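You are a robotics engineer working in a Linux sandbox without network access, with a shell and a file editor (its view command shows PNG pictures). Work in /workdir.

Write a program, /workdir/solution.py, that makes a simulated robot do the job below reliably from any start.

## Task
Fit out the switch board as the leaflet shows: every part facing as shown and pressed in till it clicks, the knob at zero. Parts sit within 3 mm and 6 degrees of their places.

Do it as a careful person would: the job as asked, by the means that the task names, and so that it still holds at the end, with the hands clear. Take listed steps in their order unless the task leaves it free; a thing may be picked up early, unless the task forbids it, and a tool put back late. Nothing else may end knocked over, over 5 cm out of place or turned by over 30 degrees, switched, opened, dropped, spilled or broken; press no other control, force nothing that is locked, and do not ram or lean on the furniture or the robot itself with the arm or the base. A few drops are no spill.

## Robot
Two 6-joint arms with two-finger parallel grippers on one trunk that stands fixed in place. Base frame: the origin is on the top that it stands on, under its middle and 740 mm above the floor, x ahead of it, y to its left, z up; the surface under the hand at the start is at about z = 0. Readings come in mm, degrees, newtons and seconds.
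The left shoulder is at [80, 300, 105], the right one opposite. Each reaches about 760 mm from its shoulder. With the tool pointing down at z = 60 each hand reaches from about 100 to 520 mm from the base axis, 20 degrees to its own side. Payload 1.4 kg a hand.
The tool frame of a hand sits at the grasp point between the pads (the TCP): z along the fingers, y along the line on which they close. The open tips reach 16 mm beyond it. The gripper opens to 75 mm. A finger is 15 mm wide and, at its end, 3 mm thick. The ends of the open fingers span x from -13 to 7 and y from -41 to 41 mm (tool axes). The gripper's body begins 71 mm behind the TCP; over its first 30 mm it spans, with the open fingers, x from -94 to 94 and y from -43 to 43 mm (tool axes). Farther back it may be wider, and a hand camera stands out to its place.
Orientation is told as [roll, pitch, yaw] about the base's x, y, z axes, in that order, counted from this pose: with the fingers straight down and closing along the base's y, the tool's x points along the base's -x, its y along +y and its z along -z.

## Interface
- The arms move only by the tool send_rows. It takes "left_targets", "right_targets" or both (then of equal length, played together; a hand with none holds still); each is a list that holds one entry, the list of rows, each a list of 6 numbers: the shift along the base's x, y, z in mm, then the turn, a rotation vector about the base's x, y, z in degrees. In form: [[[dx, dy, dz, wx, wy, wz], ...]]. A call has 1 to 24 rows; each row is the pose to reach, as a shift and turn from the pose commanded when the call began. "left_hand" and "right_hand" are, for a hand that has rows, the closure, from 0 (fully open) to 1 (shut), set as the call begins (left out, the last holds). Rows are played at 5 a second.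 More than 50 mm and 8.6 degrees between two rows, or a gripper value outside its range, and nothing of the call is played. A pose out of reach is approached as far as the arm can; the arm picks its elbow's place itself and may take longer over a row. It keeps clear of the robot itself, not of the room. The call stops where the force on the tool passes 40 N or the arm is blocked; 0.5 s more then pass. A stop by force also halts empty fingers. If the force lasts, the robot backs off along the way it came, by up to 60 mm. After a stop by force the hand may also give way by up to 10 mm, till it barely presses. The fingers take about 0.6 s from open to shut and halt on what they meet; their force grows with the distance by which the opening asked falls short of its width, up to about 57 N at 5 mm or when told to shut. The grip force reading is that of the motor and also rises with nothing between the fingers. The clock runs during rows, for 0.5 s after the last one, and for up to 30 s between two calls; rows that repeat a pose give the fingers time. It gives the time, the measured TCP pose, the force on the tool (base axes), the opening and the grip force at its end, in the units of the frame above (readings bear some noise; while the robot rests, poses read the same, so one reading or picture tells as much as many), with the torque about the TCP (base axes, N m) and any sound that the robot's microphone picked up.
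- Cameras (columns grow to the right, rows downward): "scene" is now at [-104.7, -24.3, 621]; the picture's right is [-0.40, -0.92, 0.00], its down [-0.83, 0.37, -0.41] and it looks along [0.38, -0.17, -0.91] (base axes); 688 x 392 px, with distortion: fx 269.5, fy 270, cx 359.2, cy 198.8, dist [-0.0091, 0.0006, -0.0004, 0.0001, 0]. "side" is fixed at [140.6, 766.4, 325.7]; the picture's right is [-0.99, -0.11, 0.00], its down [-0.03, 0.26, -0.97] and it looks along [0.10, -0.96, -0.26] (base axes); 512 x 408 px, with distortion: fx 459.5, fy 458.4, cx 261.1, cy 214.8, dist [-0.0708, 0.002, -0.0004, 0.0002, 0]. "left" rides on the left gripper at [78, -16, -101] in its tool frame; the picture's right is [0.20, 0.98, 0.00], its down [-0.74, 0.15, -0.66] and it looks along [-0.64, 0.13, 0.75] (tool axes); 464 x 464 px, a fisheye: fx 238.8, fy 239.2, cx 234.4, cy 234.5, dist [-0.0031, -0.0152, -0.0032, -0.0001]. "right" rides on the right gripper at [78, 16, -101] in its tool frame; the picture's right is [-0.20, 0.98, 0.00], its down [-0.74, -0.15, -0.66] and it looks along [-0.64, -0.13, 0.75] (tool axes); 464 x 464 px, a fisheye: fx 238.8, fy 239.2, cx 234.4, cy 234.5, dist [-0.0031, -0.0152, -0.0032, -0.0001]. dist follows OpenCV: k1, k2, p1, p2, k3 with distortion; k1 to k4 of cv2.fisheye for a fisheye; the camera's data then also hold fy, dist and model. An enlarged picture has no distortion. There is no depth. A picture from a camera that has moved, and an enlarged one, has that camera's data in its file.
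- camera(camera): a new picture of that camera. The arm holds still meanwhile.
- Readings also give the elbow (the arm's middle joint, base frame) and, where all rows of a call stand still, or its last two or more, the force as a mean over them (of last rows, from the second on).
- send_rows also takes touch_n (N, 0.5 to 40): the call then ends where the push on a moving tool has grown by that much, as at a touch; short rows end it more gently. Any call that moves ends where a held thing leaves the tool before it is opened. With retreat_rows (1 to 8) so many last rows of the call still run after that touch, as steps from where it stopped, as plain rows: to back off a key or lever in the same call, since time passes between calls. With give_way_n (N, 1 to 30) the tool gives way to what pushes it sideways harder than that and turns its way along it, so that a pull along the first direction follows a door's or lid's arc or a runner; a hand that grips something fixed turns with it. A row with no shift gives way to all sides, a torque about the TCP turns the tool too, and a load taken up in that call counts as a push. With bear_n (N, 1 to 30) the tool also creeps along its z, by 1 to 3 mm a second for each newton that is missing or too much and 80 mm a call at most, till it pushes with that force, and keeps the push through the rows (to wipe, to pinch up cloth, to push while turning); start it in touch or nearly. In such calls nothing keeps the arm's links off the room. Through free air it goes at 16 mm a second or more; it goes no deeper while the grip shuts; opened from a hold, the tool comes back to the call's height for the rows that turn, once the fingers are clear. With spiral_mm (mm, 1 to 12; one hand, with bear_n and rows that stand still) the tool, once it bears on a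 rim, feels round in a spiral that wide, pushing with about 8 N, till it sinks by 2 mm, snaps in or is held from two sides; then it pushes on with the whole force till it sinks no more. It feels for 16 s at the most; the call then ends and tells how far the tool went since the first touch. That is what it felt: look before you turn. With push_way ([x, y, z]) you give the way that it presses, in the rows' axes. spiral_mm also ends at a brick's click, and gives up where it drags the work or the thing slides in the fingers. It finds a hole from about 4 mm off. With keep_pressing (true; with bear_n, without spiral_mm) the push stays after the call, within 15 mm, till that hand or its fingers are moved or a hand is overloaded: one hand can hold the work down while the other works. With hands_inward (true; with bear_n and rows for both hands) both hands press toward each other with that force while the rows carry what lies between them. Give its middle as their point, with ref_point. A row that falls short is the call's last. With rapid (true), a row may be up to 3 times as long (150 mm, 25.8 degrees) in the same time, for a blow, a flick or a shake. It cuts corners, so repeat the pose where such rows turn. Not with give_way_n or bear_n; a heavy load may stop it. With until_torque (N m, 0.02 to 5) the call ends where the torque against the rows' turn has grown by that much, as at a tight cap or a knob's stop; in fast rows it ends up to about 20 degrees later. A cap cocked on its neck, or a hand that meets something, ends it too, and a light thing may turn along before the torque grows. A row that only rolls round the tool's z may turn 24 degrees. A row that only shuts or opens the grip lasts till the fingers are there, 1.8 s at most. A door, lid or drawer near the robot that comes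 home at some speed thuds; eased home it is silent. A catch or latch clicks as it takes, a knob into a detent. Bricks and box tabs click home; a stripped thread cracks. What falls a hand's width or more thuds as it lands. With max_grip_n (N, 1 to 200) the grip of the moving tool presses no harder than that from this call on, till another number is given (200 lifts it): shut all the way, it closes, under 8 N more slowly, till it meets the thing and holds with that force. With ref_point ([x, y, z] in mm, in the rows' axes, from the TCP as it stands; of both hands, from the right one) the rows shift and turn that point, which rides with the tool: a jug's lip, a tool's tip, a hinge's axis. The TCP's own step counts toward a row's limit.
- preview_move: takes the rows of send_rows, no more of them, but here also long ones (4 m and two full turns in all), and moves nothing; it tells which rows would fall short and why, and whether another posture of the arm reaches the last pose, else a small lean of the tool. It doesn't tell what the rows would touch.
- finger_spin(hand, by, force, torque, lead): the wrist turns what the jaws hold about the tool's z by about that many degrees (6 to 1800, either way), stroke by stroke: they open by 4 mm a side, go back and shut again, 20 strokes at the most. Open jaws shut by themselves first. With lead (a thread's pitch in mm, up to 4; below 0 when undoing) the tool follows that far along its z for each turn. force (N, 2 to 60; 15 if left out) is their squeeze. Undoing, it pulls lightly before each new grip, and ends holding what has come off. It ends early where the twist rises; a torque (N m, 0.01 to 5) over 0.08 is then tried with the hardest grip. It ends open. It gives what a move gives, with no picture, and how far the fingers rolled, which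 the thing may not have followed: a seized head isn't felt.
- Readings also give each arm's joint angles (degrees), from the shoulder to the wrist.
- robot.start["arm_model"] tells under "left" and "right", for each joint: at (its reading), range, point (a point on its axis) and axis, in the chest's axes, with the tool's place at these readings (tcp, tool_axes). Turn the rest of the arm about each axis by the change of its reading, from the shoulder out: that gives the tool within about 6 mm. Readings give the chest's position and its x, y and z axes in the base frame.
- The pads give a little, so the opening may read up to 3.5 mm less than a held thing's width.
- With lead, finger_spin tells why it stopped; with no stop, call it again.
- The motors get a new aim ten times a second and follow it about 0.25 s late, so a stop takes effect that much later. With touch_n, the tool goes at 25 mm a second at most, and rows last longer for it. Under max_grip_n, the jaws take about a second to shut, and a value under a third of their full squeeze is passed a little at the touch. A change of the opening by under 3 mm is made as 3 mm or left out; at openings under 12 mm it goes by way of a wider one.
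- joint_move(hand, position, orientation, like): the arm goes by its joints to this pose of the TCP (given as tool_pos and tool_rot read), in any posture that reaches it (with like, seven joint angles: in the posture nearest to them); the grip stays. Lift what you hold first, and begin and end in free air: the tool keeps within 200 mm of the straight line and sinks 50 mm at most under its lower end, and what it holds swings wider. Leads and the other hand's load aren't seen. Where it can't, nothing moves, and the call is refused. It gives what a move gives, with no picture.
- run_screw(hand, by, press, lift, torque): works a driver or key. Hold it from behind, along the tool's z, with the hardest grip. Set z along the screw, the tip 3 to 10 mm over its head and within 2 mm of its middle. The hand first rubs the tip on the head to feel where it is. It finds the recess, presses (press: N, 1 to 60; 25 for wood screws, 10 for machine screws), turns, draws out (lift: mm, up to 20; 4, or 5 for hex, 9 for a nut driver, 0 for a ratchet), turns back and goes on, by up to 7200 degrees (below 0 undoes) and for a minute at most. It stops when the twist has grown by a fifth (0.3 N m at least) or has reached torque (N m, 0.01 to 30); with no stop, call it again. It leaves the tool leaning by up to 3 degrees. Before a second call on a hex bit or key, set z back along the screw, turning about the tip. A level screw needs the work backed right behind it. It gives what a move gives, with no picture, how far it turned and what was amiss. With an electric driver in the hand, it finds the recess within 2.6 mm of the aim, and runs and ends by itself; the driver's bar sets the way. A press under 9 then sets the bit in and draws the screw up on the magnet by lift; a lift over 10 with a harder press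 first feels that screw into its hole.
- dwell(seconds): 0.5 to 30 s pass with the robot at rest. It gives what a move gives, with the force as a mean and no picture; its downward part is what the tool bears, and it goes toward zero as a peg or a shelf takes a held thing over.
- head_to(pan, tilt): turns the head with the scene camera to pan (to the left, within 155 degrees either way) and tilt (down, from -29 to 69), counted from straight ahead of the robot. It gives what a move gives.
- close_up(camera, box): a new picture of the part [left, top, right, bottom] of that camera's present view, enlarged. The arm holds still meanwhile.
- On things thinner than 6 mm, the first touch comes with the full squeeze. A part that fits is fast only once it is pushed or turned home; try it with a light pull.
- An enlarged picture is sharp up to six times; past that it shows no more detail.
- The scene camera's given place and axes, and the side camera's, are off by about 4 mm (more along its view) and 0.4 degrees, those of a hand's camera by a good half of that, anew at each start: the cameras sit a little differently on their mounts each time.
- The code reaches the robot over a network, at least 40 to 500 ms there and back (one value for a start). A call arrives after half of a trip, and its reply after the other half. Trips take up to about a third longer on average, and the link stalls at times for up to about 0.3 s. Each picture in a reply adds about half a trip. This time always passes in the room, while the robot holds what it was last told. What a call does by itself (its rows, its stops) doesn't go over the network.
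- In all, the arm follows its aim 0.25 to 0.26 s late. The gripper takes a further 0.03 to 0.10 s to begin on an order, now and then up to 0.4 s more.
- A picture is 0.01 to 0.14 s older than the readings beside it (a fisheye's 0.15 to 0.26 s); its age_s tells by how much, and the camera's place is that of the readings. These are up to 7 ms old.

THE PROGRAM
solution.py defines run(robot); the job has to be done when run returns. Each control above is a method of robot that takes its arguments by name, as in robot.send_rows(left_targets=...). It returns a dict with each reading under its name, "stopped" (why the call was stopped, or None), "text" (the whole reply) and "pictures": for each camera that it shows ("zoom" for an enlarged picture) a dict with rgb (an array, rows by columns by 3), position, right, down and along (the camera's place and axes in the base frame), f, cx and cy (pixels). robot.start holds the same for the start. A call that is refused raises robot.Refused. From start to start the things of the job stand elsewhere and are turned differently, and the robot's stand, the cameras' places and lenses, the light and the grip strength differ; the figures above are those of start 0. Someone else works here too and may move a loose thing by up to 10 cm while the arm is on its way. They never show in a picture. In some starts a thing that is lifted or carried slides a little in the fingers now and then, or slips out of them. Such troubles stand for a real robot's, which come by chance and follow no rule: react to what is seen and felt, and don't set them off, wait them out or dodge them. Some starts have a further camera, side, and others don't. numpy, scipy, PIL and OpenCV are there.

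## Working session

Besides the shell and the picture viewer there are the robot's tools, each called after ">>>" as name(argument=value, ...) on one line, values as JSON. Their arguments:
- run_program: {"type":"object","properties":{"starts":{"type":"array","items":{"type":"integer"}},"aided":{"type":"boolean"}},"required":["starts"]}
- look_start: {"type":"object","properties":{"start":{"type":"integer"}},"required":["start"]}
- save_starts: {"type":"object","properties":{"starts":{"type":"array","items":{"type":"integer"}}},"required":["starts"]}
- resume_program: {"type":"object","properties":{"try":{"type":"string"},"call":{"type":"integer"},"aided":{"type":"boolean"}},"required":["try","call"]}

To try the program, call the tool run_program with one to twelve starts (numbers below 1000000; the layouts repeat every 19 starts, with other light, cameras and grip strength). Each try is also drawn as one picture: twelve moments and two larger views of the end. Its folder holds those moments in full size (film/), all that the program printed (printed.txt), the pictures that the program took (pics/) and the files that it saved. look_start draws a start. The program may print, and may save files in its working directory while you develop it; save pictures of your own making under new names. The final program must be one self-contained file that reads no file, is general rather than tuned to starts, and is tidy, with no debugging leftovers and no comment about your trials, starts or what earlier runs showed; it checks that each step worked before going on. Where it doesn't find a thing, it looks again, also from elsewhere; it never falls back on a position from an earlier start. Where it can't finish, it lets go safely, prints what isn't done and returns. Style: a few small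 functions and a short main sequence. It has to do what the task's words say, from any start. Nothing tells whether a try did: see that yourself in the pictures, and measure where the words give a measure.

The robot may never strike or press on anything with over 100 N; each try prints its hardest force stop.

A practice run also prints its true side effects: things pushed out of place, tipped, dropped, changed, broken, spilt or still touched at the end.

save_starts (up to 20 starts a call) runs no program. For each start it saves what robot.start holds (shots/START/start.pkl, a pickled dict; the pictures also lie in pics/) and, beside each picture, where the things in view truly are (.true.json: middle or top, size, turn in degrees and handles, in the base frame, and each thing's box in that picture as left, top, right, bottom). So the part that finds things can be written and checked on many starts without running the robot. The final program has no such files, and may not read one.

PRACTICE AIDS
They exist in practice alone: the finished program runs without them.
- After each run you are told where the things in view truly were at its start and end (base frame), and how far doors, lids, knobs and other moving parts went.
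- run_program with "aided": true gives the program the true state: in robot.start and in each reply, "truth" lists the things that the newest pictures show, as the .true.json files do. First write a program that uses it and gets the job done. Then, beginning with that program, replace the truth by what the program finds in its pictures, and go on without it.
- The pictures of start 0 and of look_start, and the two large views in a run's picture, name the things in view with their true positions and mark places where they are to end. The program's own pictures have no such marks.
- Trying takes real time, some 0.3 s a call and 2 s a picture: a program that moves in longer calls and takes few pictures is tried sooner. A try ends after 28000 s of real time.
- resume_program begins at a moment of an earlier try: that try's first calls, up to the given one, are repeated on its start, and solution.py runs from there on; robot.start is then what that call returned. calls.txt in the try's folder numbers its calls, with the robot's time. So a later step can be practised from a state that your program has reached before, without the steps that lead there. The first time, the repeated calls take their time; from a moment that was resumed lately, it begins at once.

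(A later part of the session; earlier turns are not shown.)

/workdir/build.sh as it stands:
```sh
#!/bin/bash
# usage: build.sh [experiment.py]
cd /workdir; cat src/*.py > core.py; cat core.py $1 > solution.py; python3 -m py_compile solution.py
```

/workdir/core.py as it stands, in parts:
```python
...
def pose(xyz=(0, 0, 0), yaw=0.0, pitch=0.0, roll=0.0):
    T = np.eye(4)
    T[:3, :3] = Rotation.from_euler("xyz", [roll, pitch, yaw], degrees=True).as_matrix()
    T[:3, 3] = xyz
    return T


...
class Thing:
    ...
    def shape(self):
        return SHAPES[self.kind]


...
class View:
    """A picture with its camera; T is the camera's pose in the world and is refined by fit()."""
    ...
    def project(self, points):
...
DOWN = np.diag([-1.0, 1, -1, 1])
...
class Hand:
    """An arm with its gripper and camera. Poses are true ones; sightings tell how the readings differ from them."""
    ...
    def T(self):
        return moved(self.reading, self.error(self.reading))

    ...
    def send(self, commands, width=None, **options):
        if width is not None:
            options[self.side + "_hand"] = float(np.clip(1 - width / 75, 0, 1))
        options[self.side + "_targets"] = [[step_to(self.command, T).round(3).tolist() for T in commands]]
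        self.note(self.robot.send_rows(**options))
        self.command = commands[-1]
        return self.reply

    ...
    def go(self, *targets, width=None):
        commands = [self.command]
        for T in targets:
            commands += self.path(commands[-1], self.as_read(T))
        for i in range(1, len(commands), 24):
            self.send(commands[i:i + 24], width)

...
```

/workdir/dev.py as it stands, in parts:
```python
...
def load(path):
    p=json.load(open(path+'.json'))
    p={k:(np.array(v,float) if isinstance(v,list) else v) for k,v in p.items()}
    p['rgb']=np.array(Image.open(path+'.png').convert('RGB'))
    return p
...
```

```bash
cd /workdir && cat src/40_kin.py src/50_hand.py /tmp/e1.py dev.py ba.py
```

```text
# ---------------------------------------------------------------- kinematics

DOWN = np.diag([-1.0, 1, -1, 1])
JOINTS = [0, 1, 3, 4, 5, 6]
LEVER = np.array([1, 1, 1, 3.5, 3.5, 3.5])


class Chain:
    """An arm's six joints, in degrees."""

    def __init__(self, model, chest):
        self.q0, self.range = np.array(model["at"])[JOINTS], np.array(model["range"])[JOINTS]
        self.points, self.axes = np.array(model["point"])[JOINTS] + chest, unit(np.array(model["axis"])[JOINTS])
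        self.tool = shift(*np.add(model["tcp"], chest))
        self.tool[:3, :3] = Rotation.from_matrix(np.array(model["tool_axes"]).T).as_matrix()

    def forward(self, q, slopes=False):
        T, axes, points = np.eye(4), [], []
        for R, axis, point in zip(Rotation.from_rotvec(self.axes * (q - self.q0)[:, None], degrees=True).as_matrix(), self.axes, self.points):
            axes.append(T[:3, :3] @ axis)
            points.append(carry(T, point))
            T = T @ np.r_[np.c_[R, point - R @ point], [[0, 0, 0, 1]]]
        T = T @ self.tool
        return (T, np.c_[np.radians(np.cross(axes, T[:3, 3] - points)), axes].T) if slopes else T

    def inverse(self, target, q=None):
        """The joint angles nearest to a tool pose, and by how much they miss it."""
        q = self.q0 if q is None else q
        for _ in range(40):
            T, J = self.forward(q, True)
            miss, J = step_to(T, target) * LEVER, J * LEVER[:, None]
            step = np.linalg.solve(J.T @ J + 0.01 * np.eye(6), J.T @ miss)
            was, q = q, np.clip(q + step * min(1, 25 / max(np.abs(step).max(), 1e-9)), *self.range.T)
            if np.abs(q - was).max() < 0.003:
                break
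        return q, norm(miss)


def read_pose(reply, side):
    roll, pitch, yaw = reply[side + "_tool_rot"]
    return pose(reply[side + "_tool_pos"], yaw, pitch, roll) @ DOWN


# ---------------------------------------------------------------- hands

SAG = np.array([0, 2.8, -2.3, 2.9, 0, 0])
BACK_OFF = np.array([2.0, 4.5, 4.0, -4.0, 3.5, 3.0])


class Hand:
    """An arm with its gripper and camera. Poses are true ones; sightings tell how the readings differ from them."""

    def __init__(self, robot, side):
        self.robot, self.side = robot, side
        self.chain = Chain(robot.start["arm_model"][side], robot.start["chest position"])
        self.q, self.sightings, self.travel = self.chain.q0, [], 0.0
        self.reading = self.command = read_pose(robot.start, side)
        self.note(robot.start)
        self.mount = inv(self.reading) @ View(robot.start["pictures"][side]).T
        self.lag = np.sign(BACK_OFF) * [0.3, 1.0, 0.8, 0.8, 0.8, 0.7]
        self.held, self.grip = None, None

    def note(self, reply):
        was, self.reading = self.reading, read_pose(reply, self.side)
        self.travel += norm(step_to(was, self.reading) * LEVER)
        self.q = self.chain.inverse(self.reading, np.array(reply[self.side + "_joint angles"])[JOINTS])[0]
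        self.width, self.force, self.reply = reply[self.side + "_width"], np.array(reply[self.side + "_wrist_force"]), reply

    def _traits(self, reading):
        q = self.chain.inverse(reading, self.q)[0]
        J = self.chain.forward(q, True)[1]
        return q, J, self.travel, step_to(self.chain.forward(q), self.chain.forward(q + SAG))

    def error(self, reading):
        """The step from a read pose to the true one, by a Gaussian process over the sightings."""
        def covariance(a, b):
            near = np.exp(-0.5 * np.sum(((a[0] - b[0]) / [50, 35, 35, 35, 40, 90]) ** 2))
            recent = np.exp(-abs(a[2] - b[2]) / 150 - 0.5 * np.sum(((a[0] - b[0]) / 25) ** 2))
            return a[1] @ b[1].T + np.diag(np.array([16, 16, 16, 1, 1, 1]) * (1 + 0.5 * near + 0.08 * recent))
        here, past = self._traits(reading), self.sightings[-24:]
        if not past:
            return here[3]
        K = np.block([[covariance(a, b) for b, _ in past] for a, _ in past]) + np.diag([0.02, 0.02, 0.02, 0.002, 0.002, 0.002] * len(past))
        return here[3] + np.hstack([covariance(here, b) for b, _ in past]) @ np.linalg.solve(K, np.concatenate([e - a[3] for a, e in past]))

    def sighted(self, T):
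        self.sightings.append((self._traits(self.reading), step_to(self.reading, T)))

    @property
    def T(self):
        return moved(self.reading, self.error(self.reading))

    def as_read(self, T):
        reading = T
        for _ in range(3):
            reading = moved(reading, step_to(moved(reading, self.error(reading)), T))
        return reading

    def send(self, commands, width=None, **options):
        if width is not None:
            options[self.side + "_hand"] = float(np.clip(1 - width / 75, 0, 1))
        options[self.side + "_targets"] = [[step_to(self.command, T).round(3).tolist() for T in commands]]
        self.note(self.robot.send_rows(**options))
        self.command = commands[-1]
        return self.reply

    def path(self, start, end, pace=40.0):
        step = step_to(start, end)
        n = int(max(norm(step[:3]) / pace, norm(step[3:]) / 8)) + 1
        return [moved(start, step * (i + 1) / n) for i in range(n)]

    def go(self, *targets, width=None):
        commands = [self.command]
        for T in targets:
            commands += self.path(commands[-1], self.as_read(T))
        for i in range(1, len(commands), 24):
            self.send(commands[i:i + 24], width)

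    def home_in(self, T, width=None):
        """One approach in which every joint comes from the same side, so that its friction holds it back alike each time."""
        goal = self.as_read(T)
        q = self.chain.inverse(goal, self.q)[0]
        first, *rest = [self.chain.forward(q + self.lag - k * BACK_OFF) for k in (1, 1, 0.7, 0.4, 0.15, 0, 0)]
        self.send(self.path(self.command, first) + rest, width)
        self.lag = self.lag + np.clip(q - self.q, -3, 3)
        return step_to(self.reading, goal)


KIND={'surface box':'box','switch module':'switch','fan regulator module':'regulator','socket module':'socket','fuse module':'fuse','pilot lamp module':'pilot','geyser switch module':'geyser','cover plate':'cover','regulator knob':'knob','fuse carrier':'carrier','night lamp':'lamp'}
import pickle
np.set_printoptions(precision=2,suppress=True,linewidth=190)
def run(robot):
    th=[Thing(KIND[o['name']],pose(o['centre'][:2]+[o['foot_top_z'][0]],o['yaw'])) for o in robot.start['truth'] if KIND.get(o['name']) in SHAPES]
    L,R=Hand(robot,'left'),Hand(robot,'right'); shots=[]
    def look(h):
        v=View(robot.camera(camera=h.side)['pictures'][h.side]); v.T=h.T@h.mount; T0=h.T
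        m=locate_camera(v,th,th,np.array([8,8,8,4,4,4.]),20); fit(v,np.array([8,8,8,4,4,4.]),{t:FIXED for t in th})
        h.sighted(v.T@inv(h.mount)); print('look',round(m,2),step_to(T0,v.T@inv(h.mount)))
    def tool(p,yaw,tilt): return pose(p,yaw,-tilt)@DOWN
    def zoom(cam,P,half,tag):
        p=robot.camera(camera=cam)['pictures'][cam]; v=View(p)
        if cam in('left','right'): h=L if cam=='left' else R; v.T=h.T@h.mount
        u,w=v.project(np.array(P,float)); k=.57 if cam=='scene' else .8 if cam=='side' else 1
        z=robot.close_up(camera=cam,box=[u-half,w-half*k,u+half,w+half*k])['pictures']['zoom']; shots.append((tag,p,z,L.T,L.width,R.T))
    for T in (tool((360,250,110),-90,0),tool((370,-30,110),-90,25)):
        L.go(T); look(L)
        for i in range(6): print('home',L.home_in(T@shift(*np.random.uniform(-1,1,3))),L.lag)
        look(L)
        q=L.chain.inverse(L.as_read(T),L.q)[0]; off=np.zeros(6); A=np.array([.6,1.5,-1.3,1.2,1.2,1.0])
        for i in range(4):
            L.send([L.chain.forward(q+off+A*a*s) for a,s in zip(np.linspace(2.2,.7,14),[1,-1]*7)]+[L.chain.forward(q+off)]*2)
            print('dither',step_to(L.reading,L.chain.forward(q)),q-L.q); off+=q-L.q
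    t=th[5]; th=[x for x in th]
    t=[x for x in th if x.kind=='geyser'][0]
    G_=t.T@shift(0,0,36)@DOWN
    L.go(shift(0,0,70)@G_,width=62); look(L)
    for i in range(2): print(L.home_in(shift(0,0,30)@G_))
    look(L); print(L.home_in(shift(0,0,25)@G_))
    L.send(L.path(L.command,shift(0,0,-25)@L.command,8)); print(step_to(L.T,G_)); look(L)
    zoom('left',L.T[:3,3],70,'pre')
    r=L.send([L.command]*4,width=0); print(L.width,r['left_gripper_force'])
    zoom('left',L.T[:3,3],70,'grip')
    th.remove(t)
    L.go(shift(0,0,70)@G_)
    zoom('left',L.T[:3,3],70,'lift')
    L.go(tool((230,0,110),-90,0)); 
    zoom('scene',L.T[:3,3]+[0,0,10],57,'a')
    R.go(tool((230,-130,130),90,30)); zoom('right',L.T[:3,3],45,'b'); zoom('right',L.T[:3,3]+[0,0,30],100,'b')
    L.go(tool((230,0,110),0,0)); zoom('right',L.T[:3,3],45,'c'); zoom('right',L.T[:3,3]+[0,0,30],100,'c');  zoom('scene',L.T[:3,3]+[0,0,10],57,'d')
    pickle.dump(shots,open('shots.pkl','wb'))
import json,numpy as np,cv2
from PIL import Image
def load(path):
    p=json.load(open(path+'.json'))
    p={k:(np.array(v,float) if isinstance(v,list) else v) for k,v in p.items()}
    p['rgb']=np.array(Image.open(path+'.png').convert('RGB'))
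    return p
def proj(p,P):
    d=np.asarray(P,float)-p['position']
    x,y,z=d@p['right'],d@p['down'],d@p['along']
    return np.stack([p['cx']+p['f']*x/z,p['cy']+p.get('fy',p['f'])*y/z],-1)
def rect(p,x0,x1,y0,y1,z,s=5,gamma=1.0,grid=10):
    xs=np.arange(x1,x0,-1/s); ys=np.arange(y1,y0,-1/s)
    X,Y=np.meshgrid(xs,ys,indexing='ij')
    uv=proj(p,np.stack([X,Y,np.full_like(X,z)],-1)).astype(np.float32)
    im=cv2.remap(p['rgb'],uv[...,0],uv[...,1],cv2.INTER_CUBIC)
    im=(255*(im/255.)**gamma).astype(np.uint8)
    for x in np.arange(np.ceil(x0/grid)*grid,x1,grid):
        v=int((x1-x)*s); cv2.line(im,(0,v),(8,v),(255,255,0)); cv2.putText(im,str(int(x)),(10,v+4),0,0.35,(255,255,0))
    for y in np.arange(np.ceil(y0/grid)*grid,y1,grid):
        u=int((y1-y)*s); cv2.line(im,(u,0),(u,8),(255,255,0)); cv2.putText(im,str(int(y)),(u-10,20),0,0.35,(255,255,0))
    return im
KIND={'surface box':'box','switch module':'switch','fan regulator module':'regulator','socket module':'socket','fuse module':'fuse','pilot lamp module':'pilot','geyser switch module':'geyser','cover plate':'cover','regulator knob':'knob','fuse carrier':'carrier','night lamp':'lamp'}
def truth_things(C,s):
    t=json.load(open(f'/workdir/shots/{s%19}/pics/000_scene.true.json'))['things']
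    return [C.Thing(KIND[o['name']],C.pose(o['centre'][:2]+[o['foot_top_z'][0]],o['yaw'])) for o in t if KIND.get(o['name']) in C.SHAPES]
def draw(C,view,things,others=None,k=2,gamma=1.0):
    im=cv2.resize((255*(view.rgb/255.)**gamma).astype(np.uint8),None,fx=k,fy=k,interpolation=cv2.INTER_CUBIC)
    for t in things:
        rows=C.outline(view,t,things if others is None else others)
        if not len(rows): continue
        _,uv,n,_=C.trace(view,t.T,rows); off,w=C.find_edges(view,uv,n,rows[:,5],2)
        for p,o,ww in zip(uv,off,w):
            cv2.circle(im,tuple(int(round(v*16)) for v in (p+.5)*k-.5),14,(0,255,0) if abs(o)<.8 and ww>.3 else (255,0,255),-1,cv2.LINE_AA,4)
    return im
def tile(ims,cols,out):
    h=max(i.shape[0] for i in ims);w=max(i.shape[1] for i in ims)
    W=np.zeros((h*((len(ims)+cols-1)//cols),w*cols,3),np.uint8)
    for k,i in enumerate(ims): W[k//cols*h:k//cols*h+i.shape[0],k%cols*w:k%cols*w+i.shape[1]]=i
    Image.fromarray(W).save(out)
import sys,time; sys.path.insert(0,'/workdir')
from dev import *
import core as C
from scipy.spatial import cKDTree
np.set_printoptions(precision=2,suppress=True,linewidth=150)
def bundle(views,keys,rounds):
    for reach in rounds:
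        S0=C.make_shapes(); C.SHAPES.update(S0)
        D={}
        for k in keys:
            C.G[k]+=0.1; S1=C.make_shapes(); C.G[k]-=0.1
            for kind in S0:
                a,b=S0[kind].rows,S1[kind].rows
                f=lambda r:np.c_[r[:,0],3*np.abs(r[:,1]),3*(r[:,2]+r[:,3])]
                j=cKDTree(f(b)).query(f(a))[1]; d=b[j,0]-a[:,0]; d-=a[:,1]*np.sum(d*a[:,1],1)[:,None]
                d[np.linalg.norm(d,axis=1)>0.35]=0
                D[k,kind]=d/0.1
        H=np.eye(len(keys))*2; g=np.zeros(len(keys)); ms=[]
        for v,th,others in views:
            C.fit(v,np.array([8,8,8,4,4,4.]),{t:C.FIXED for t in th},others,(reach,reach))
            ms.append(C.total_match(th))
            Js=[];os=[];ws=[]
            for t in th:
                rows=C.outline(v,t,th+others)
                if not len(rows): continue
                idx=cKDTree(t.shape.rows.reshape(-1,18)).query(rows.reshape(-1,18))[1]
                P,uv,n,sl=C.trace(v,t.T,rows); o,w=C.find_edges(v,uv,n,rows[:,5],reach)
                Jg=np.stack([np.sum(sl*(D[k,t.kind][idx]@t.T[:3,:3].T),1) for k in keys],1)
                Js.append(np.c_[Jg,-sl,-np.radians(np.cross(P-v.T[:3,3],sl))]);os.append(o);ws.append(w/(1+(o/(.5*reach))**2)**2)
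            J=np.vstack(Js);o=np.concatenate(os);w=np.concatenate(ws);n=len(keys)
            A=J.T@(J*w[:,None]);b=J.T@(w*o);K=A[:n,n:]@np.linalg.inv(A[n:,n:]+np.eye(6)*.02)
            H+=A[:n,:n]-K@A[n:,:n];g+=b[:n]-K@b[n:]
        d=np.linalg.solve(H,g)
        for k,x in zip(keys,d): C.G[k]=round(C.G[k]+float(np.clip(x,-1,1)),2)
        for k in ('bev','kb','fb','nb'): C.G[k]=max(C.G[k],0.05)
        print(reach,np.mean(ms).round(3),np.abs(d).max().round(2),flush=True)
    C.SHAPES.update(C.make_shapes()); print(np.array(ms))
    sd=np.sqrt(np.diag(np.linalg.inv(H)))
    print(' '.join(f'{k}={C.G[k]}({s:.2f})' for k,s in zip(keys,sd)))
if __name__=='__main__':
    views=[]
    for run,par,zs in [('005_start7','006_left',[7,8]),('005_start7','012_left',[13]),('005_start7','019_left',[20,21,23]),('005_start7','029_left',[30,31,32,33]),('004_start7','105_left',[106]),('004_start7','111_left',[112]),
                       ('005_start7','052_scene',[54]),('005_start7','055_side',[56,57]),('003_start7','002_scene',[12,13,14,15])]:
        v=C.View(load(f'runs/{run}/pics/{par}')); T0=v.T.copy(); th=[t for t in truth_things(C,7) if t.kind!='knob']
        C.locate_camera(v,th,th,np.array([8,8,8,4,4,4.]),30 if 'left' in par else 6)
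        for z in zs:
            w=C.View(load(f'runs/{run}/pics/{z:03d}_zoom')); w.T=v.T@C.inv(T0)@w.T
            C.locate_camera(w,th,th,np.array([3,3,3,1,1,1.]),12)
            views.append((w,th,[]))
    keys=[k for k in C.G if k[0] not in 'ck' and k not in('xw','xl')]
    bundle(views,keys,(10,10,8,8,6,6,4,4,3,3,2,2,2))
    json.dump(C.G,open('/tmp/G.json','w'))
    tile([draw(C,v,th,k=1,gamma=.7) for v,th,_ in views[:12]],4,'pics/m1.png')
```

View /workdir/start0/pics/000_scene.png

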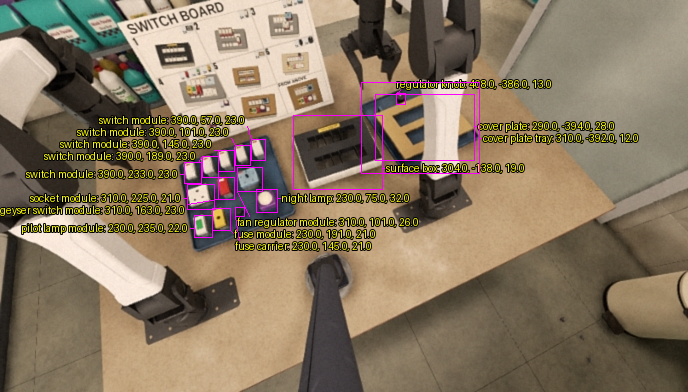

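```bash
cd /workdir && ls runs/008_start7/pics | grep png | tr '\n' ' '; cat shots/7/pics/000_scene.true.json | head -c 5000; ls runs
```

```text
000_left.png 000_right.png 000_scene.png 000_side.png 002_left.png 011_left.png 020_left.png 029_left.png 038_left.png 042_left.png 046_left.png 047_left.png 048_zoom.png 050_left.png 051_zoom.png 054_left.png 055_zoom.png 057_scene.png 058_zoom.png 060_right.png 061_zoom.png 062_right.png 063_zoom.png 066_right.png 067_zoom.png 068_right.png 069_zoom.png 070_scene.png 071_zoom.png {"time_s": 0.0, "things": [{"name": "surface box", "centre": [340.0, -20.0, 19.0], "size": [204.0, 154.0, 38.0], "yaw": -90.0, "tilt": 0, "foot_top_z": [0.0, 38.0], "box": [312, 234, 414, 305]}, {"name": "switch module", "centre": [440.0, 333.0, 23.0], "size": [22.0, 44.0, 38.0], "yaw": -90.0, "tilt": 0, "foot_top_z": [4.0, 42.0], "box": [200, 222, 217, 246]}, {"name": "switch module", "centre": [440.0, 289.0, 23.0], "size": [22.0, 44.0, 38.0], "yaw": -90.0, "tilt": 0, "foot_top_z": [4.0, 42.0], "box": [220, 222, 236, 245]}, {"name": "switch module", "centre": [440.0, 245.0, 23.0], "size": [22.0, 44.0, 38.0], "yaw": -90.0, "tilt": 0, "foot_top_z": [4.0, 42.0], "box": [239, 222, 254, 245]}, {"name": "switch module", "centre": [440.0, 201.0, 23.0], "size": [22.0, 44.0, 38.0], "yaw": -90.0, "tilt": 0, "foot_top_z": [4.0, 42.0], "box": [259, 222, 272, 245]}, {"name": "switch module", "centre": [440.0, 157.0, 23.0], "size": [22.0, 44.0, 38.0], "yaw": -90.0, "tilt": 0, "foot_top_z": [4.0, 42.0], "box": [278, 221, 291, 244]}, {"name": "fan regulator module", "centre": [360.0, 201.0, 26.0], "size": [44.0, 44.0, 43.0], "yaw": -90.0, "tilt": 0, "foot_top_z": [4.0, 47.0], "box": [247, 250, 272, 274]}, {"name": "socket module", "centre": [360.0, 325.0, 21.0], "size":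 [44.0, 44.0, 33.0], "yaw": -90.0, "tilt": 0, "foot_top_z": [4.0, 37.0], "box": [187, 250, 217, 276]}, {"name": "fuse module", "centre": [280.0, 291.0, 21.0], "size": [22.0, 44.0, 33.0], "yaw": -90.0, "tilt": 0, "foot_top_z": [4.0, 37.0], "box": [197, 282, 218, 310]}, {"name": "pilot lamp module", "centre": [280.0, 335.0, 22.0], "size": [22.0, 44.0, 36.0], "yaw": -90.0, "tilt": 0, "foot_top_z": [4.0, 40.0], "box": [174, 283, 196, 310]}, {"name": "geyser switch module", "centre": [360.0, 263.0, 23.0], "size": [22.0, 44.0, 38.0], "yaw": -90.0, "tilt": 0, "foot_top_z": [4.0, 42.0], "box": [222, 250, 239, 275]}, {"name": "cover plate", "centre": [347.0, -334.0, 28.0], "size": [220.0, 170.0, 8.0], "yaw": -91.0, "tilt": 0, "foot_top_z": [24.0, 32.0], "box": [447, 227, 556, 295]}, {"name": "regulator knob", "centre": [465.0, -335.0, 13.0], "size": [27.0, 27.0, 17.0], "yaw": -91.0, "tilt": 0, "foot_top_z": [4.0, 21.0], "box": [482, 216, 495, 228]}, {"name": "fuse carrier", "centre": [280.0, 245.0, 21.0], "size": [17.0, 17.0, 30.0], "yaw": -90.0, "tilt": 0, "foot_top_z": [6.0, 36.0], "box": [225, 288, 236, 300]}, {"name": "night lamp", "centre": [280.0, 175.0, 32.0], "size": [40.0, 42.0, 51.0], "yaw": -90.0, "tilt": 0, "foot_top_z": [6.0, 57.0], "box": [253, 281, 277, 304]}, {"name": "module tray", "centre": [360.0, 245.0, 11.0], "size": [250.0, 260.0, 21.0], "yaw": -90.0, "tilt": 0, "foot_top_z": [0.0, 21.0], "box": [163, 219, 303, 326]}]}002_start0
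003_start7
004_start7
005_start7
006_start26
006_start7
007_start26
008_start7
```

```bash
cd /workdir && P=runs/008_start7/pics; python3 mont.py pics/m1.png 4 1 $P/046_left.png $P/047_left.png $P/048_zoom.png $P/051_zoom.png $P/055_zoom.png $P/061_zoom.png $P/063_zoom.png $P/067_zoom.png; cat mont.py
```

```text
import sys
from PIL import Image, ImageDraw
def mont(files,out,cols=3,scale=1.0):
    ims=[Image.open(f).convert('RGB') for f in files]
    ims=[i.resize((int(i.width*scale),int(i.height*scale)),Image.LANCZOS) for i in ims]
    w=max(i.width for i in ims);h=max(i.height for i in ims)
    W=Image.new('RGB',(w*cols,h*((len(ims)+cols-1)//cols)))
    for k,i in enumerate(ims):
        ImageDraw.Draw(i).text((3,3),files[k].split('/')[-1][:-4],fill=(255,255,0))
        W.paste(i,(k%cols*w,k//cols*h))
    W.save(out)
if __name__=='__main__':
    mont(sys.argv[4:],sys.argv[1],int(sys.argv[2]),float(sys.argv[3]))
```

View /workdir/pics/m1.png

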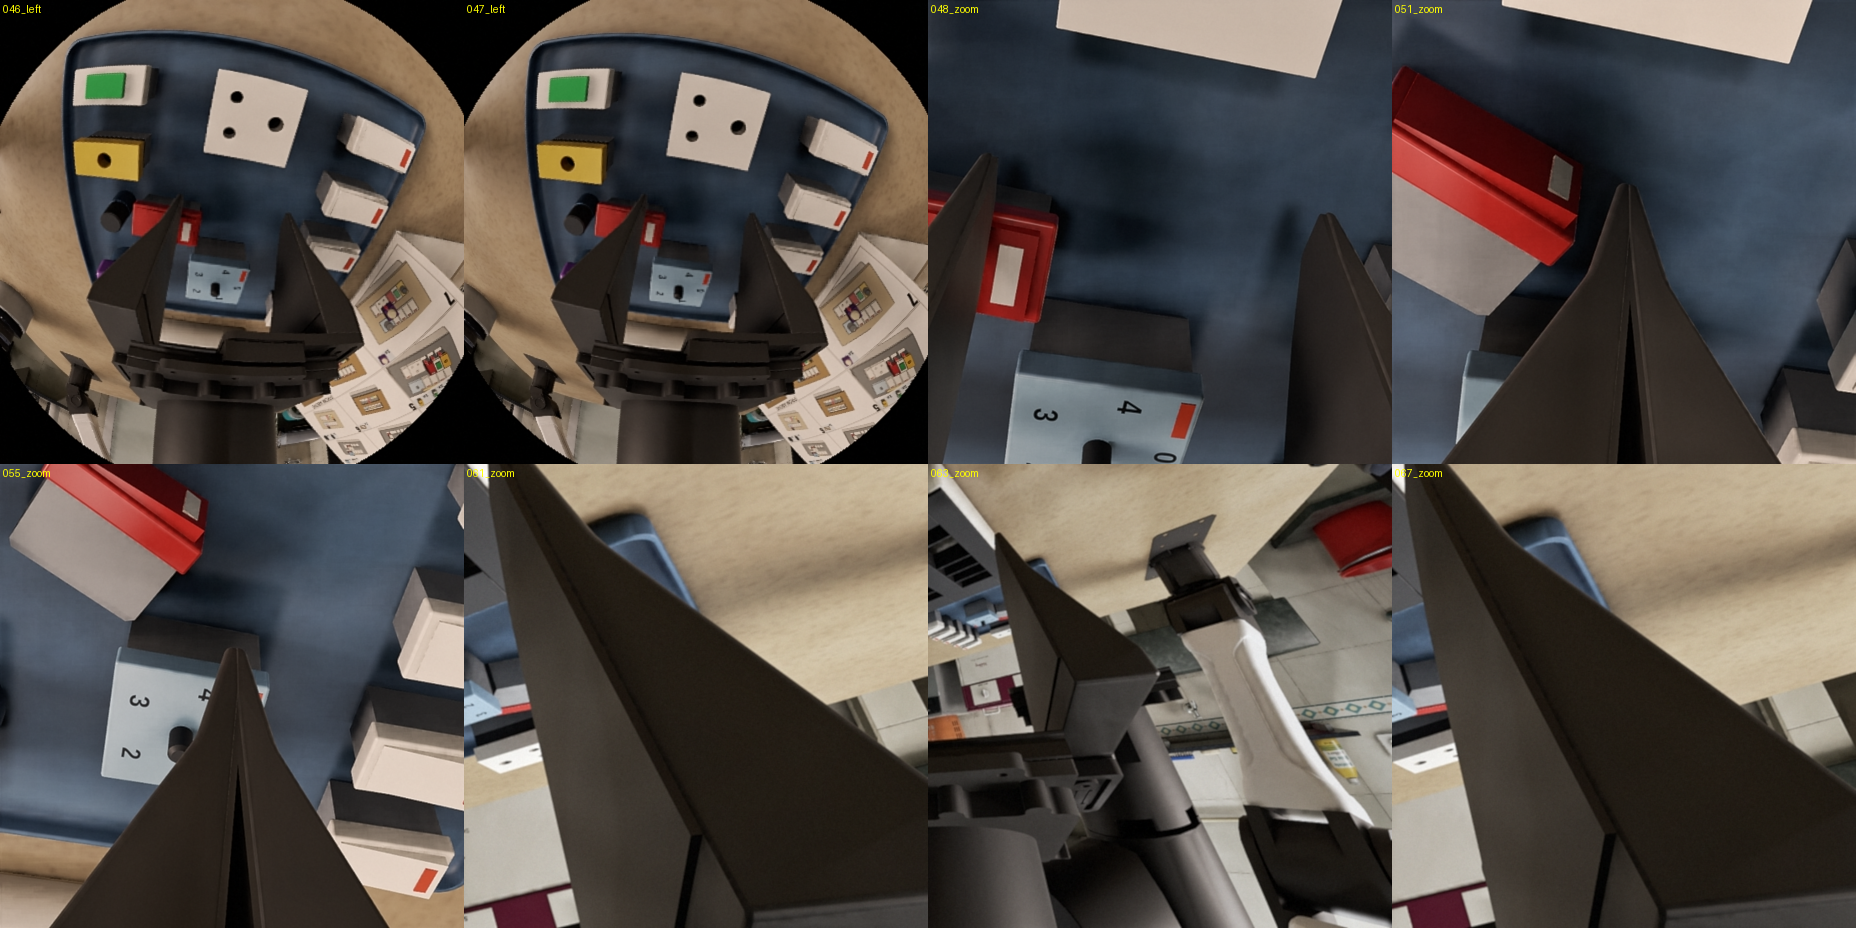

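```bash
cd /workdir && mkdir -p exp && cp /tmp/e1.py /tmp/k.py exp/ 2>/dev/null; cat > exp/e2.py <<'EOF'
import pickle
np.set_printoptions(precision=2,suppress=True,linewidth=190)
def run(robot):
    L,R=Hand(robot,'left'),Hand(robot,'right'); shots=[]
    def tool(p,yaw,tilt): return pose(p,yaw,-tilt)@DOWN
    def zoom(cam,h,P,half,tag):
        p=robot.start['pictures'][cam]; v=View(p)
        if cam in('left','right'): v.T=h.T@h.mount
        u,w=v.project(np.array(P,float)); k=.57 if cam=='scene' else .8 if cam=='side' else 1
        z=robot.close_up(camera=cam,box=[u-half,w-half*k,u+half,w+half*k])['pictures']['zoom']; shots.append((tag,cam,z,h.reading,h.T,h.width))
    print(robot.start['pictures']['side']['position'],robot.start['pictures']['side']['along'])
    S=View(robot.start['pictures']['side']).T
    P=S[:3,3]+S[:3,2]*260; print(P)
    a=np.degrees(np.arctan2(S[1,2],S[0,2]))+90
    P[2]=min(P[2],230)
    for yaw in (a,a-90):
        L.go(tool(P,yaw,0))
        for w in (75,44,0):
            L.send([L.command]*5,width=w)
            zoom('side',L,L.T[:3,3]+[0,0,10],80,'s')
            if w==44: zoom('side',L,L.T[:3,3]+[0,0,50],200,'s')
    L.go(tool((200,480,100),-40,0)); R.go(tool((200,-480,100),40,0))
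    for h in (L,R):
        for w in (0,20,44,75):
            h.send([h.command]*5,width=w)
            zoom(h.side,h,h.T[:3,3],75,'h')
        h.send([h.command]*5,width=44); p=robot.camera(camera=h.side)['pictures'][h.side]; shots.append(('f',h.side,p,h.reading,h.T,h.width))
    pickle.dump(shots,open('shots.pkl','wb'))
EOF
./build.sh exp/e2.py; python3 -c "
import pickle
for s in range(19):
    st=pickle.load(open(f'shots/{s}/start.pkl','rb')); p=st['pictures'].get('side'); print(s,None if p is None else (p['position'],p['along'],p['f']))"
```

```text
0 (array([140.6, 766.4, 325.7]), array([ 0.1046, -0.9601, -0.2594]), 459.5)
1 (array([-247.1, -668.2,  467.7]), array([ 0.5569,  0.7376, -0.3819]), 496.1)
2 (array([-412.8,  294.9,  520.1]), array([ 0.7815, -0.4206, -0.4608]), 491.6)
3 (array([  13.4, 1199.7,  495. ]), array([ 0.2409, -0.9153, -0.3229]), 530.6)
4 (array([-18.1, 847.3, 445.4]), array([ 0.3226, -0.8511, -0.4143]), 530.6)
5 (array([ -37.1, 1061.4,  496.1]), array([ 0.2463, -0.9144, -0.3212]), 530.6)
6 (array([ 838.8, -710.2,  509.6]), array([-0.6278,  0.6311, -0.4556]), 498.6)
7 (array([-477.3,  840.4,  639.5]), array([ 0.6521, -0.6395, -0.4073]), 530.6)
8 (array([-440.9, -896.4,  680.4]), array([ 0.5735,  0.6894, -0.4424]), 530.6)
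9 (array([-197.1,  691.2,  554. ]), array([ 0.5955, -0.6437, -0.4807]), 525.3)
10 (array([-376.2,  469.1,  520.1]), array([ 0.7223, -0.5632, -0.4013]), 475.2)
11 (array([ 60.2, 814.2, 472.7]), array([ 0.1916, -0.8733, -0.448 ]), 530.6)
12 (array([-168.1, 1098.8,  450.8]), array([ 0.4295, -0.8582, -0.281 ]), 530.6)
13 (array([  171.9, -1254.1,   641.3]), array([ 0.1072,  0.8896, -0.4439]), 530.6)
14 (array([-850.1,  966.6,  853.9]), array([ 0.7251, -0.54  , -0.4273]), 530.6)
15 (array([-543.8, -938.6,  444.3]), array([ 0.6287,  0.7378, -0.2457]), 530.6)
16 (array([  -4. , -918.9,  317.5]), array([ 0.3271,  0.9189, -0.2204]), 530.6)
17 (array([  19.4, -976.2,  323.2]), array([ 0.3126,  0.9104, -0.2712]), 530.6)
18 (array([1022.6, -990.5,  661.3]), array([-0.5839,  0.6931, -0.4228]), 530.6)
```

>>> run_program(starts=[0])

```text
start 0: the program crashed; ended at 5 s after 6 calls; force stops 0; side effects: none; picture: runs/009_start0/film.png
truly, at the start (base frame, mm): surface box middle [304.0, -138.0, 19.0], turned -93.0 degrees; switch module middle [390.0, 233.0, 23.0], turned -90.0 degrees; switch module middle [390.0, 189.0, 23.0], turned -90.0 degrees; switch module middle [390.0, 145.0, 23.0], turned -90.0 degrees; switch module middle [390.0, 101.0, 23.0], turned -90.0 degrees; switch module middle [390.0, 57.0, 23.0], turned -90.0 degrees; fan regulator module middle [310.0, 101.0, 26.0], turned -90.0 degrees; socket module middle [310.0, 225.0, 21.0], turned -90.0 degrees; fuse module middle [230.0, 191.0, 21.0], turned -90.0 degrees; pilot lamp module middle [230.0, 235.0, 22.0], turned -90.0 degrees; geyser switch module middle [310.0, 163.0, 23.0], turned -90.0 degrees; cover plate middle [290.0, -394.0, 28.0], turned -86.0 degrees; regulator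 knob middle [408.0, -386.0, 13.0], turned -86.0 degrees; fuse carrier middle [230.0, 145.0, 21.0], turned -90.0 degrees; night lamp middle [230.0, 75.0, 32.0], turned -90.0 degrees; cover plate tray middle [310.0, -392.0, 12.0], turned -86.0 degrees
truly, at the end (base frame, mm): surface box middle [304.0, -138.0, 19.0], turned -93.0 degrees; switch module middle [390.0, 233.0, 23.0], turned -90.0 degrees; switch module middle [390.0, 189.0, 23.0], turned -90.0 degrees; switch module middle [390.0, 145.0, 23.0], turned -90.0 degrees; switch module middle [390.0, 101.0, 23.0], turned -90.0 degrees; switch module middle [390.0, 57.0, 23.0], turned -90.0 degrees; fan regulator module middle [310.0, 101.0, 26.0], turned -90.0 degrees; socket module middle [310.0, 225.0, 21.0], turned -90.0 degrees; fuse module middle [230.0, 191.0, 21.0], turned -90.0 degrees; pilot lamp module middle [230.0, 235.0, 22.0], turned -90.0 degrees; geyser switch module middle [310.0, 163.0, 23.0], turned -90.0 degrees; cover plate middle [290.0, -394.0, 28.0], turned -86.0 degrees; regulator knob middle [408.0, -386.0, 13.0], turned -86.0 degrees; fuse carrier middle [230.0, 145.0, 21.0], turned -90.0 degrees; night lamp middle [230.0, 75.0, 32.0], turned -90.0 degrees; cover plate tray middle [310.0, -392.0, 12.0], turned -86.0 degrees
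[140.6 766.4 325.7] [ 0.1  -0.96 -0.26]
[167.8  516.78 258.25]
Traceback (most recent call last):
  File "solution.py", line 486, in run
    if w==44: zoom('side',L,L.T[:3,3]+[0,0,50],200,'s')
              ~~~~^^^^^^^^^^^^^^^^^^^^^^^^^^^^^^^^^^^^^
  File "solution.py", line 475, in zoom
    z=robot.close_up(camera=cam,box=[u-half,w-half*k,u+half,w+half*k])['pictures']['zoom']; shots.append((tag,cam,z,h.reading,h.T,h.width))
      ~~~~~~~~~~~~~~^^^^^^^^^^^^^^^^^^^^^^^^^^^^^^^^^^^^^^^^^^^^^^^^^^
Refused: -45.86795953432639 is not a number from 0 to 512
```

```bash
cd /workdir && python3 - <<'EOF'
s=open('exp/e2.py').read()
s=s.replace("        z=robot.close_up","        H,W=v.rgb.shape[:2]; print(u,w,h.T[:3,3]); u=np.clip(u,half,W-half); w=np.clip(w,half*k,H-half*k)\n        z=robot.close_up")
open('exp/e2.py','w').write(s)
EOF
./build.sh exp/e2.py; cat runs/009_start0/calls.txt | cut -c1-400
```

```text
1 1.8 s send_rows
2 3.4 s send_rows
3 3.5 s close_up
4 5.3 s send_rows
5 5.3 s close_up
```

>>> run_program(starts=[0], aided=true)

```text
start 0: the program ran to its end; ended at 39 s after 38 calls; force stops 0; side effects: none; picture: runs/010_start0/film.png
truly, at the start (base frame, mm): surface box middle [304.0, -138.0, 19.0], turned -93.0 degrees; switch module middle [390.0, 233.0, 23.0], turned -90.0 degrees; switch module middle [390.0, 189.0, 23.0], turned -90.0 degrees; switch module middle [390.0, 145.0, 23.0], turned -90.0 degrees; switch module middle [390.0, 101.0, 23.0], turned -90.0 degrees; switch module middle [390.0, 57.0, 23.0], turned -90.0 degrees; fan regulator module middle [310.0, 101.0, 26.0], turned -90.0 degrees; socket module middle [310.0, 225.0, 21.0], turned -90.0 degrees; fuse module middle [230.0, 191.0, 21.0],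 turned -90.0 degrees; pilot lamp module middle [230.0, 235.0, 22.0], turned -90.0 degrees; geyser switch module middle [310.0, 163.0, 23.0], turned -90.0 degrees; cover plate middle [290.0, -394.0, 28.0], turned -86.0 degrees; regulator knob middle [408.0, -386.0, 13.0], turned -86.0 degrees; fuse carrier middle [230.0, 145.0, 21.0], turned -90.0 degrees; night lamp middle [230.0, 75.0, 32.0], turned -90.0 degrees; cover plate tray middle [310.0, -392.0, 12.0], turned -86.0 degrees
truly, at the end (base frame, mm): surface box middle [304.0, -138.0, 19.0], turned -93.0 degrees; switch module middle [390.0, 233.0, 23.0], turned -90.0 degrees; switch module middle [390.0, 189.0, 23.0], turned -90.0 degrees; switch module middle [390.0, 145.0, 23.0], turned -90.0 degrees; switch module middle [390.0, 101.0, 23.0], turned -90.0 degrees; switch module middle [390.0, 57.0, 23.0], turned -90.0 degrees; fan regulator module middle [310.0, 101.0, 26.0], turned -90.0 degrees; socket module middle [310.0, 225.0, 21.0], turned -90.0 degrees; fuse module middle [230.0, 191.0, 21.0], turned -90.0 degrees; pilot lamp module middle [230.0, 235.0, 22.0], turned -90.0 degrees; geyser switch module middle [310.0, 163.0, 23.0], turned -90.0 degrees; cover plate middle [290.0, -394.0, 28.0], turned -86.0 degrees; regulator knob middle [408.0, -386.0, 13.0], turned -86.0 degrees; fuse carrier middle [230.0, 145.0, 21.0], turned -90.0 degrees; night lamp middle [230.0, 75.0, 32.0], turned -90.0 degrees; cover plate tray middle [310.0, -392.0, 12.0], turned -86.0 degrees
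[140.6 766.4 325.7] [ 0.1  -0.96 -0.26]
[167.8  516.78 258.25]
155.21024783086102 259.95596359929147 [263.51 429.68 184.26]
155.70553215029818 260.2958300976972 [263.11 429.68 183.99]
152.6048160413634 212.6301993655891 [263.11 429.68 183.99]
155.87243833871906 260.36427952359765 [263.01 429.58 183.89]
158.93052242092824 260.1852830353565 [260.54 429.27 184.04]
159.09427437023868 260.2472205846072 [260.44 429.17 183.96]
156.09369760653504 212.5966263820096 [260.44 429.17 183.96]
159.1336767460128 260.2006013797733 [260.44 429.07 183.96]
235.39167266037 221.9992977503236 [290.03 398.36  56.21]
235.39167266037012 221.9992977503237 [289.93 397.86  55.92]
235.39167266036992 221.9992977503236 [290.82 397.96  55.57]
235.39167266037 221.99929775032362 [290.72 397.86  55.27]
234.13484885784013 223.6537425283177 [ 200.99 -480.17  100.97]
234.13484885784013 223.65374252831762 [ 200.79 -480.16  100.98]
234.13484885784013 223.65374252831785 [ 200.59 -480.26  100.88]
234.13484885784032 223.6537425283177 [ 200.49 -480.26  100.78]
```

```bash
cd /workdir && P=runs/010_start0/pics; ls $P | grep png | tr '\n' ' '; python3 mont.py pics/m1.png 4 0.95 $(ls $P/*zoom.png | head -16)
```

```text
000_left.png 000_right.png 000_scene.png 000_side.png 003_zoom.png 006_zoom.png 007_zoom.png 009_zoom.png 013_zoom.png 015_zoom.png 016_zoom.png 019_zoom.png 024_zoom.png 026_zoom.png 028_zoom.png 031_zoom.png 033_left.png 035_zoom.png 038_zoom.png 040_zoom.png 042_zoom.png 045_right.png 
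```

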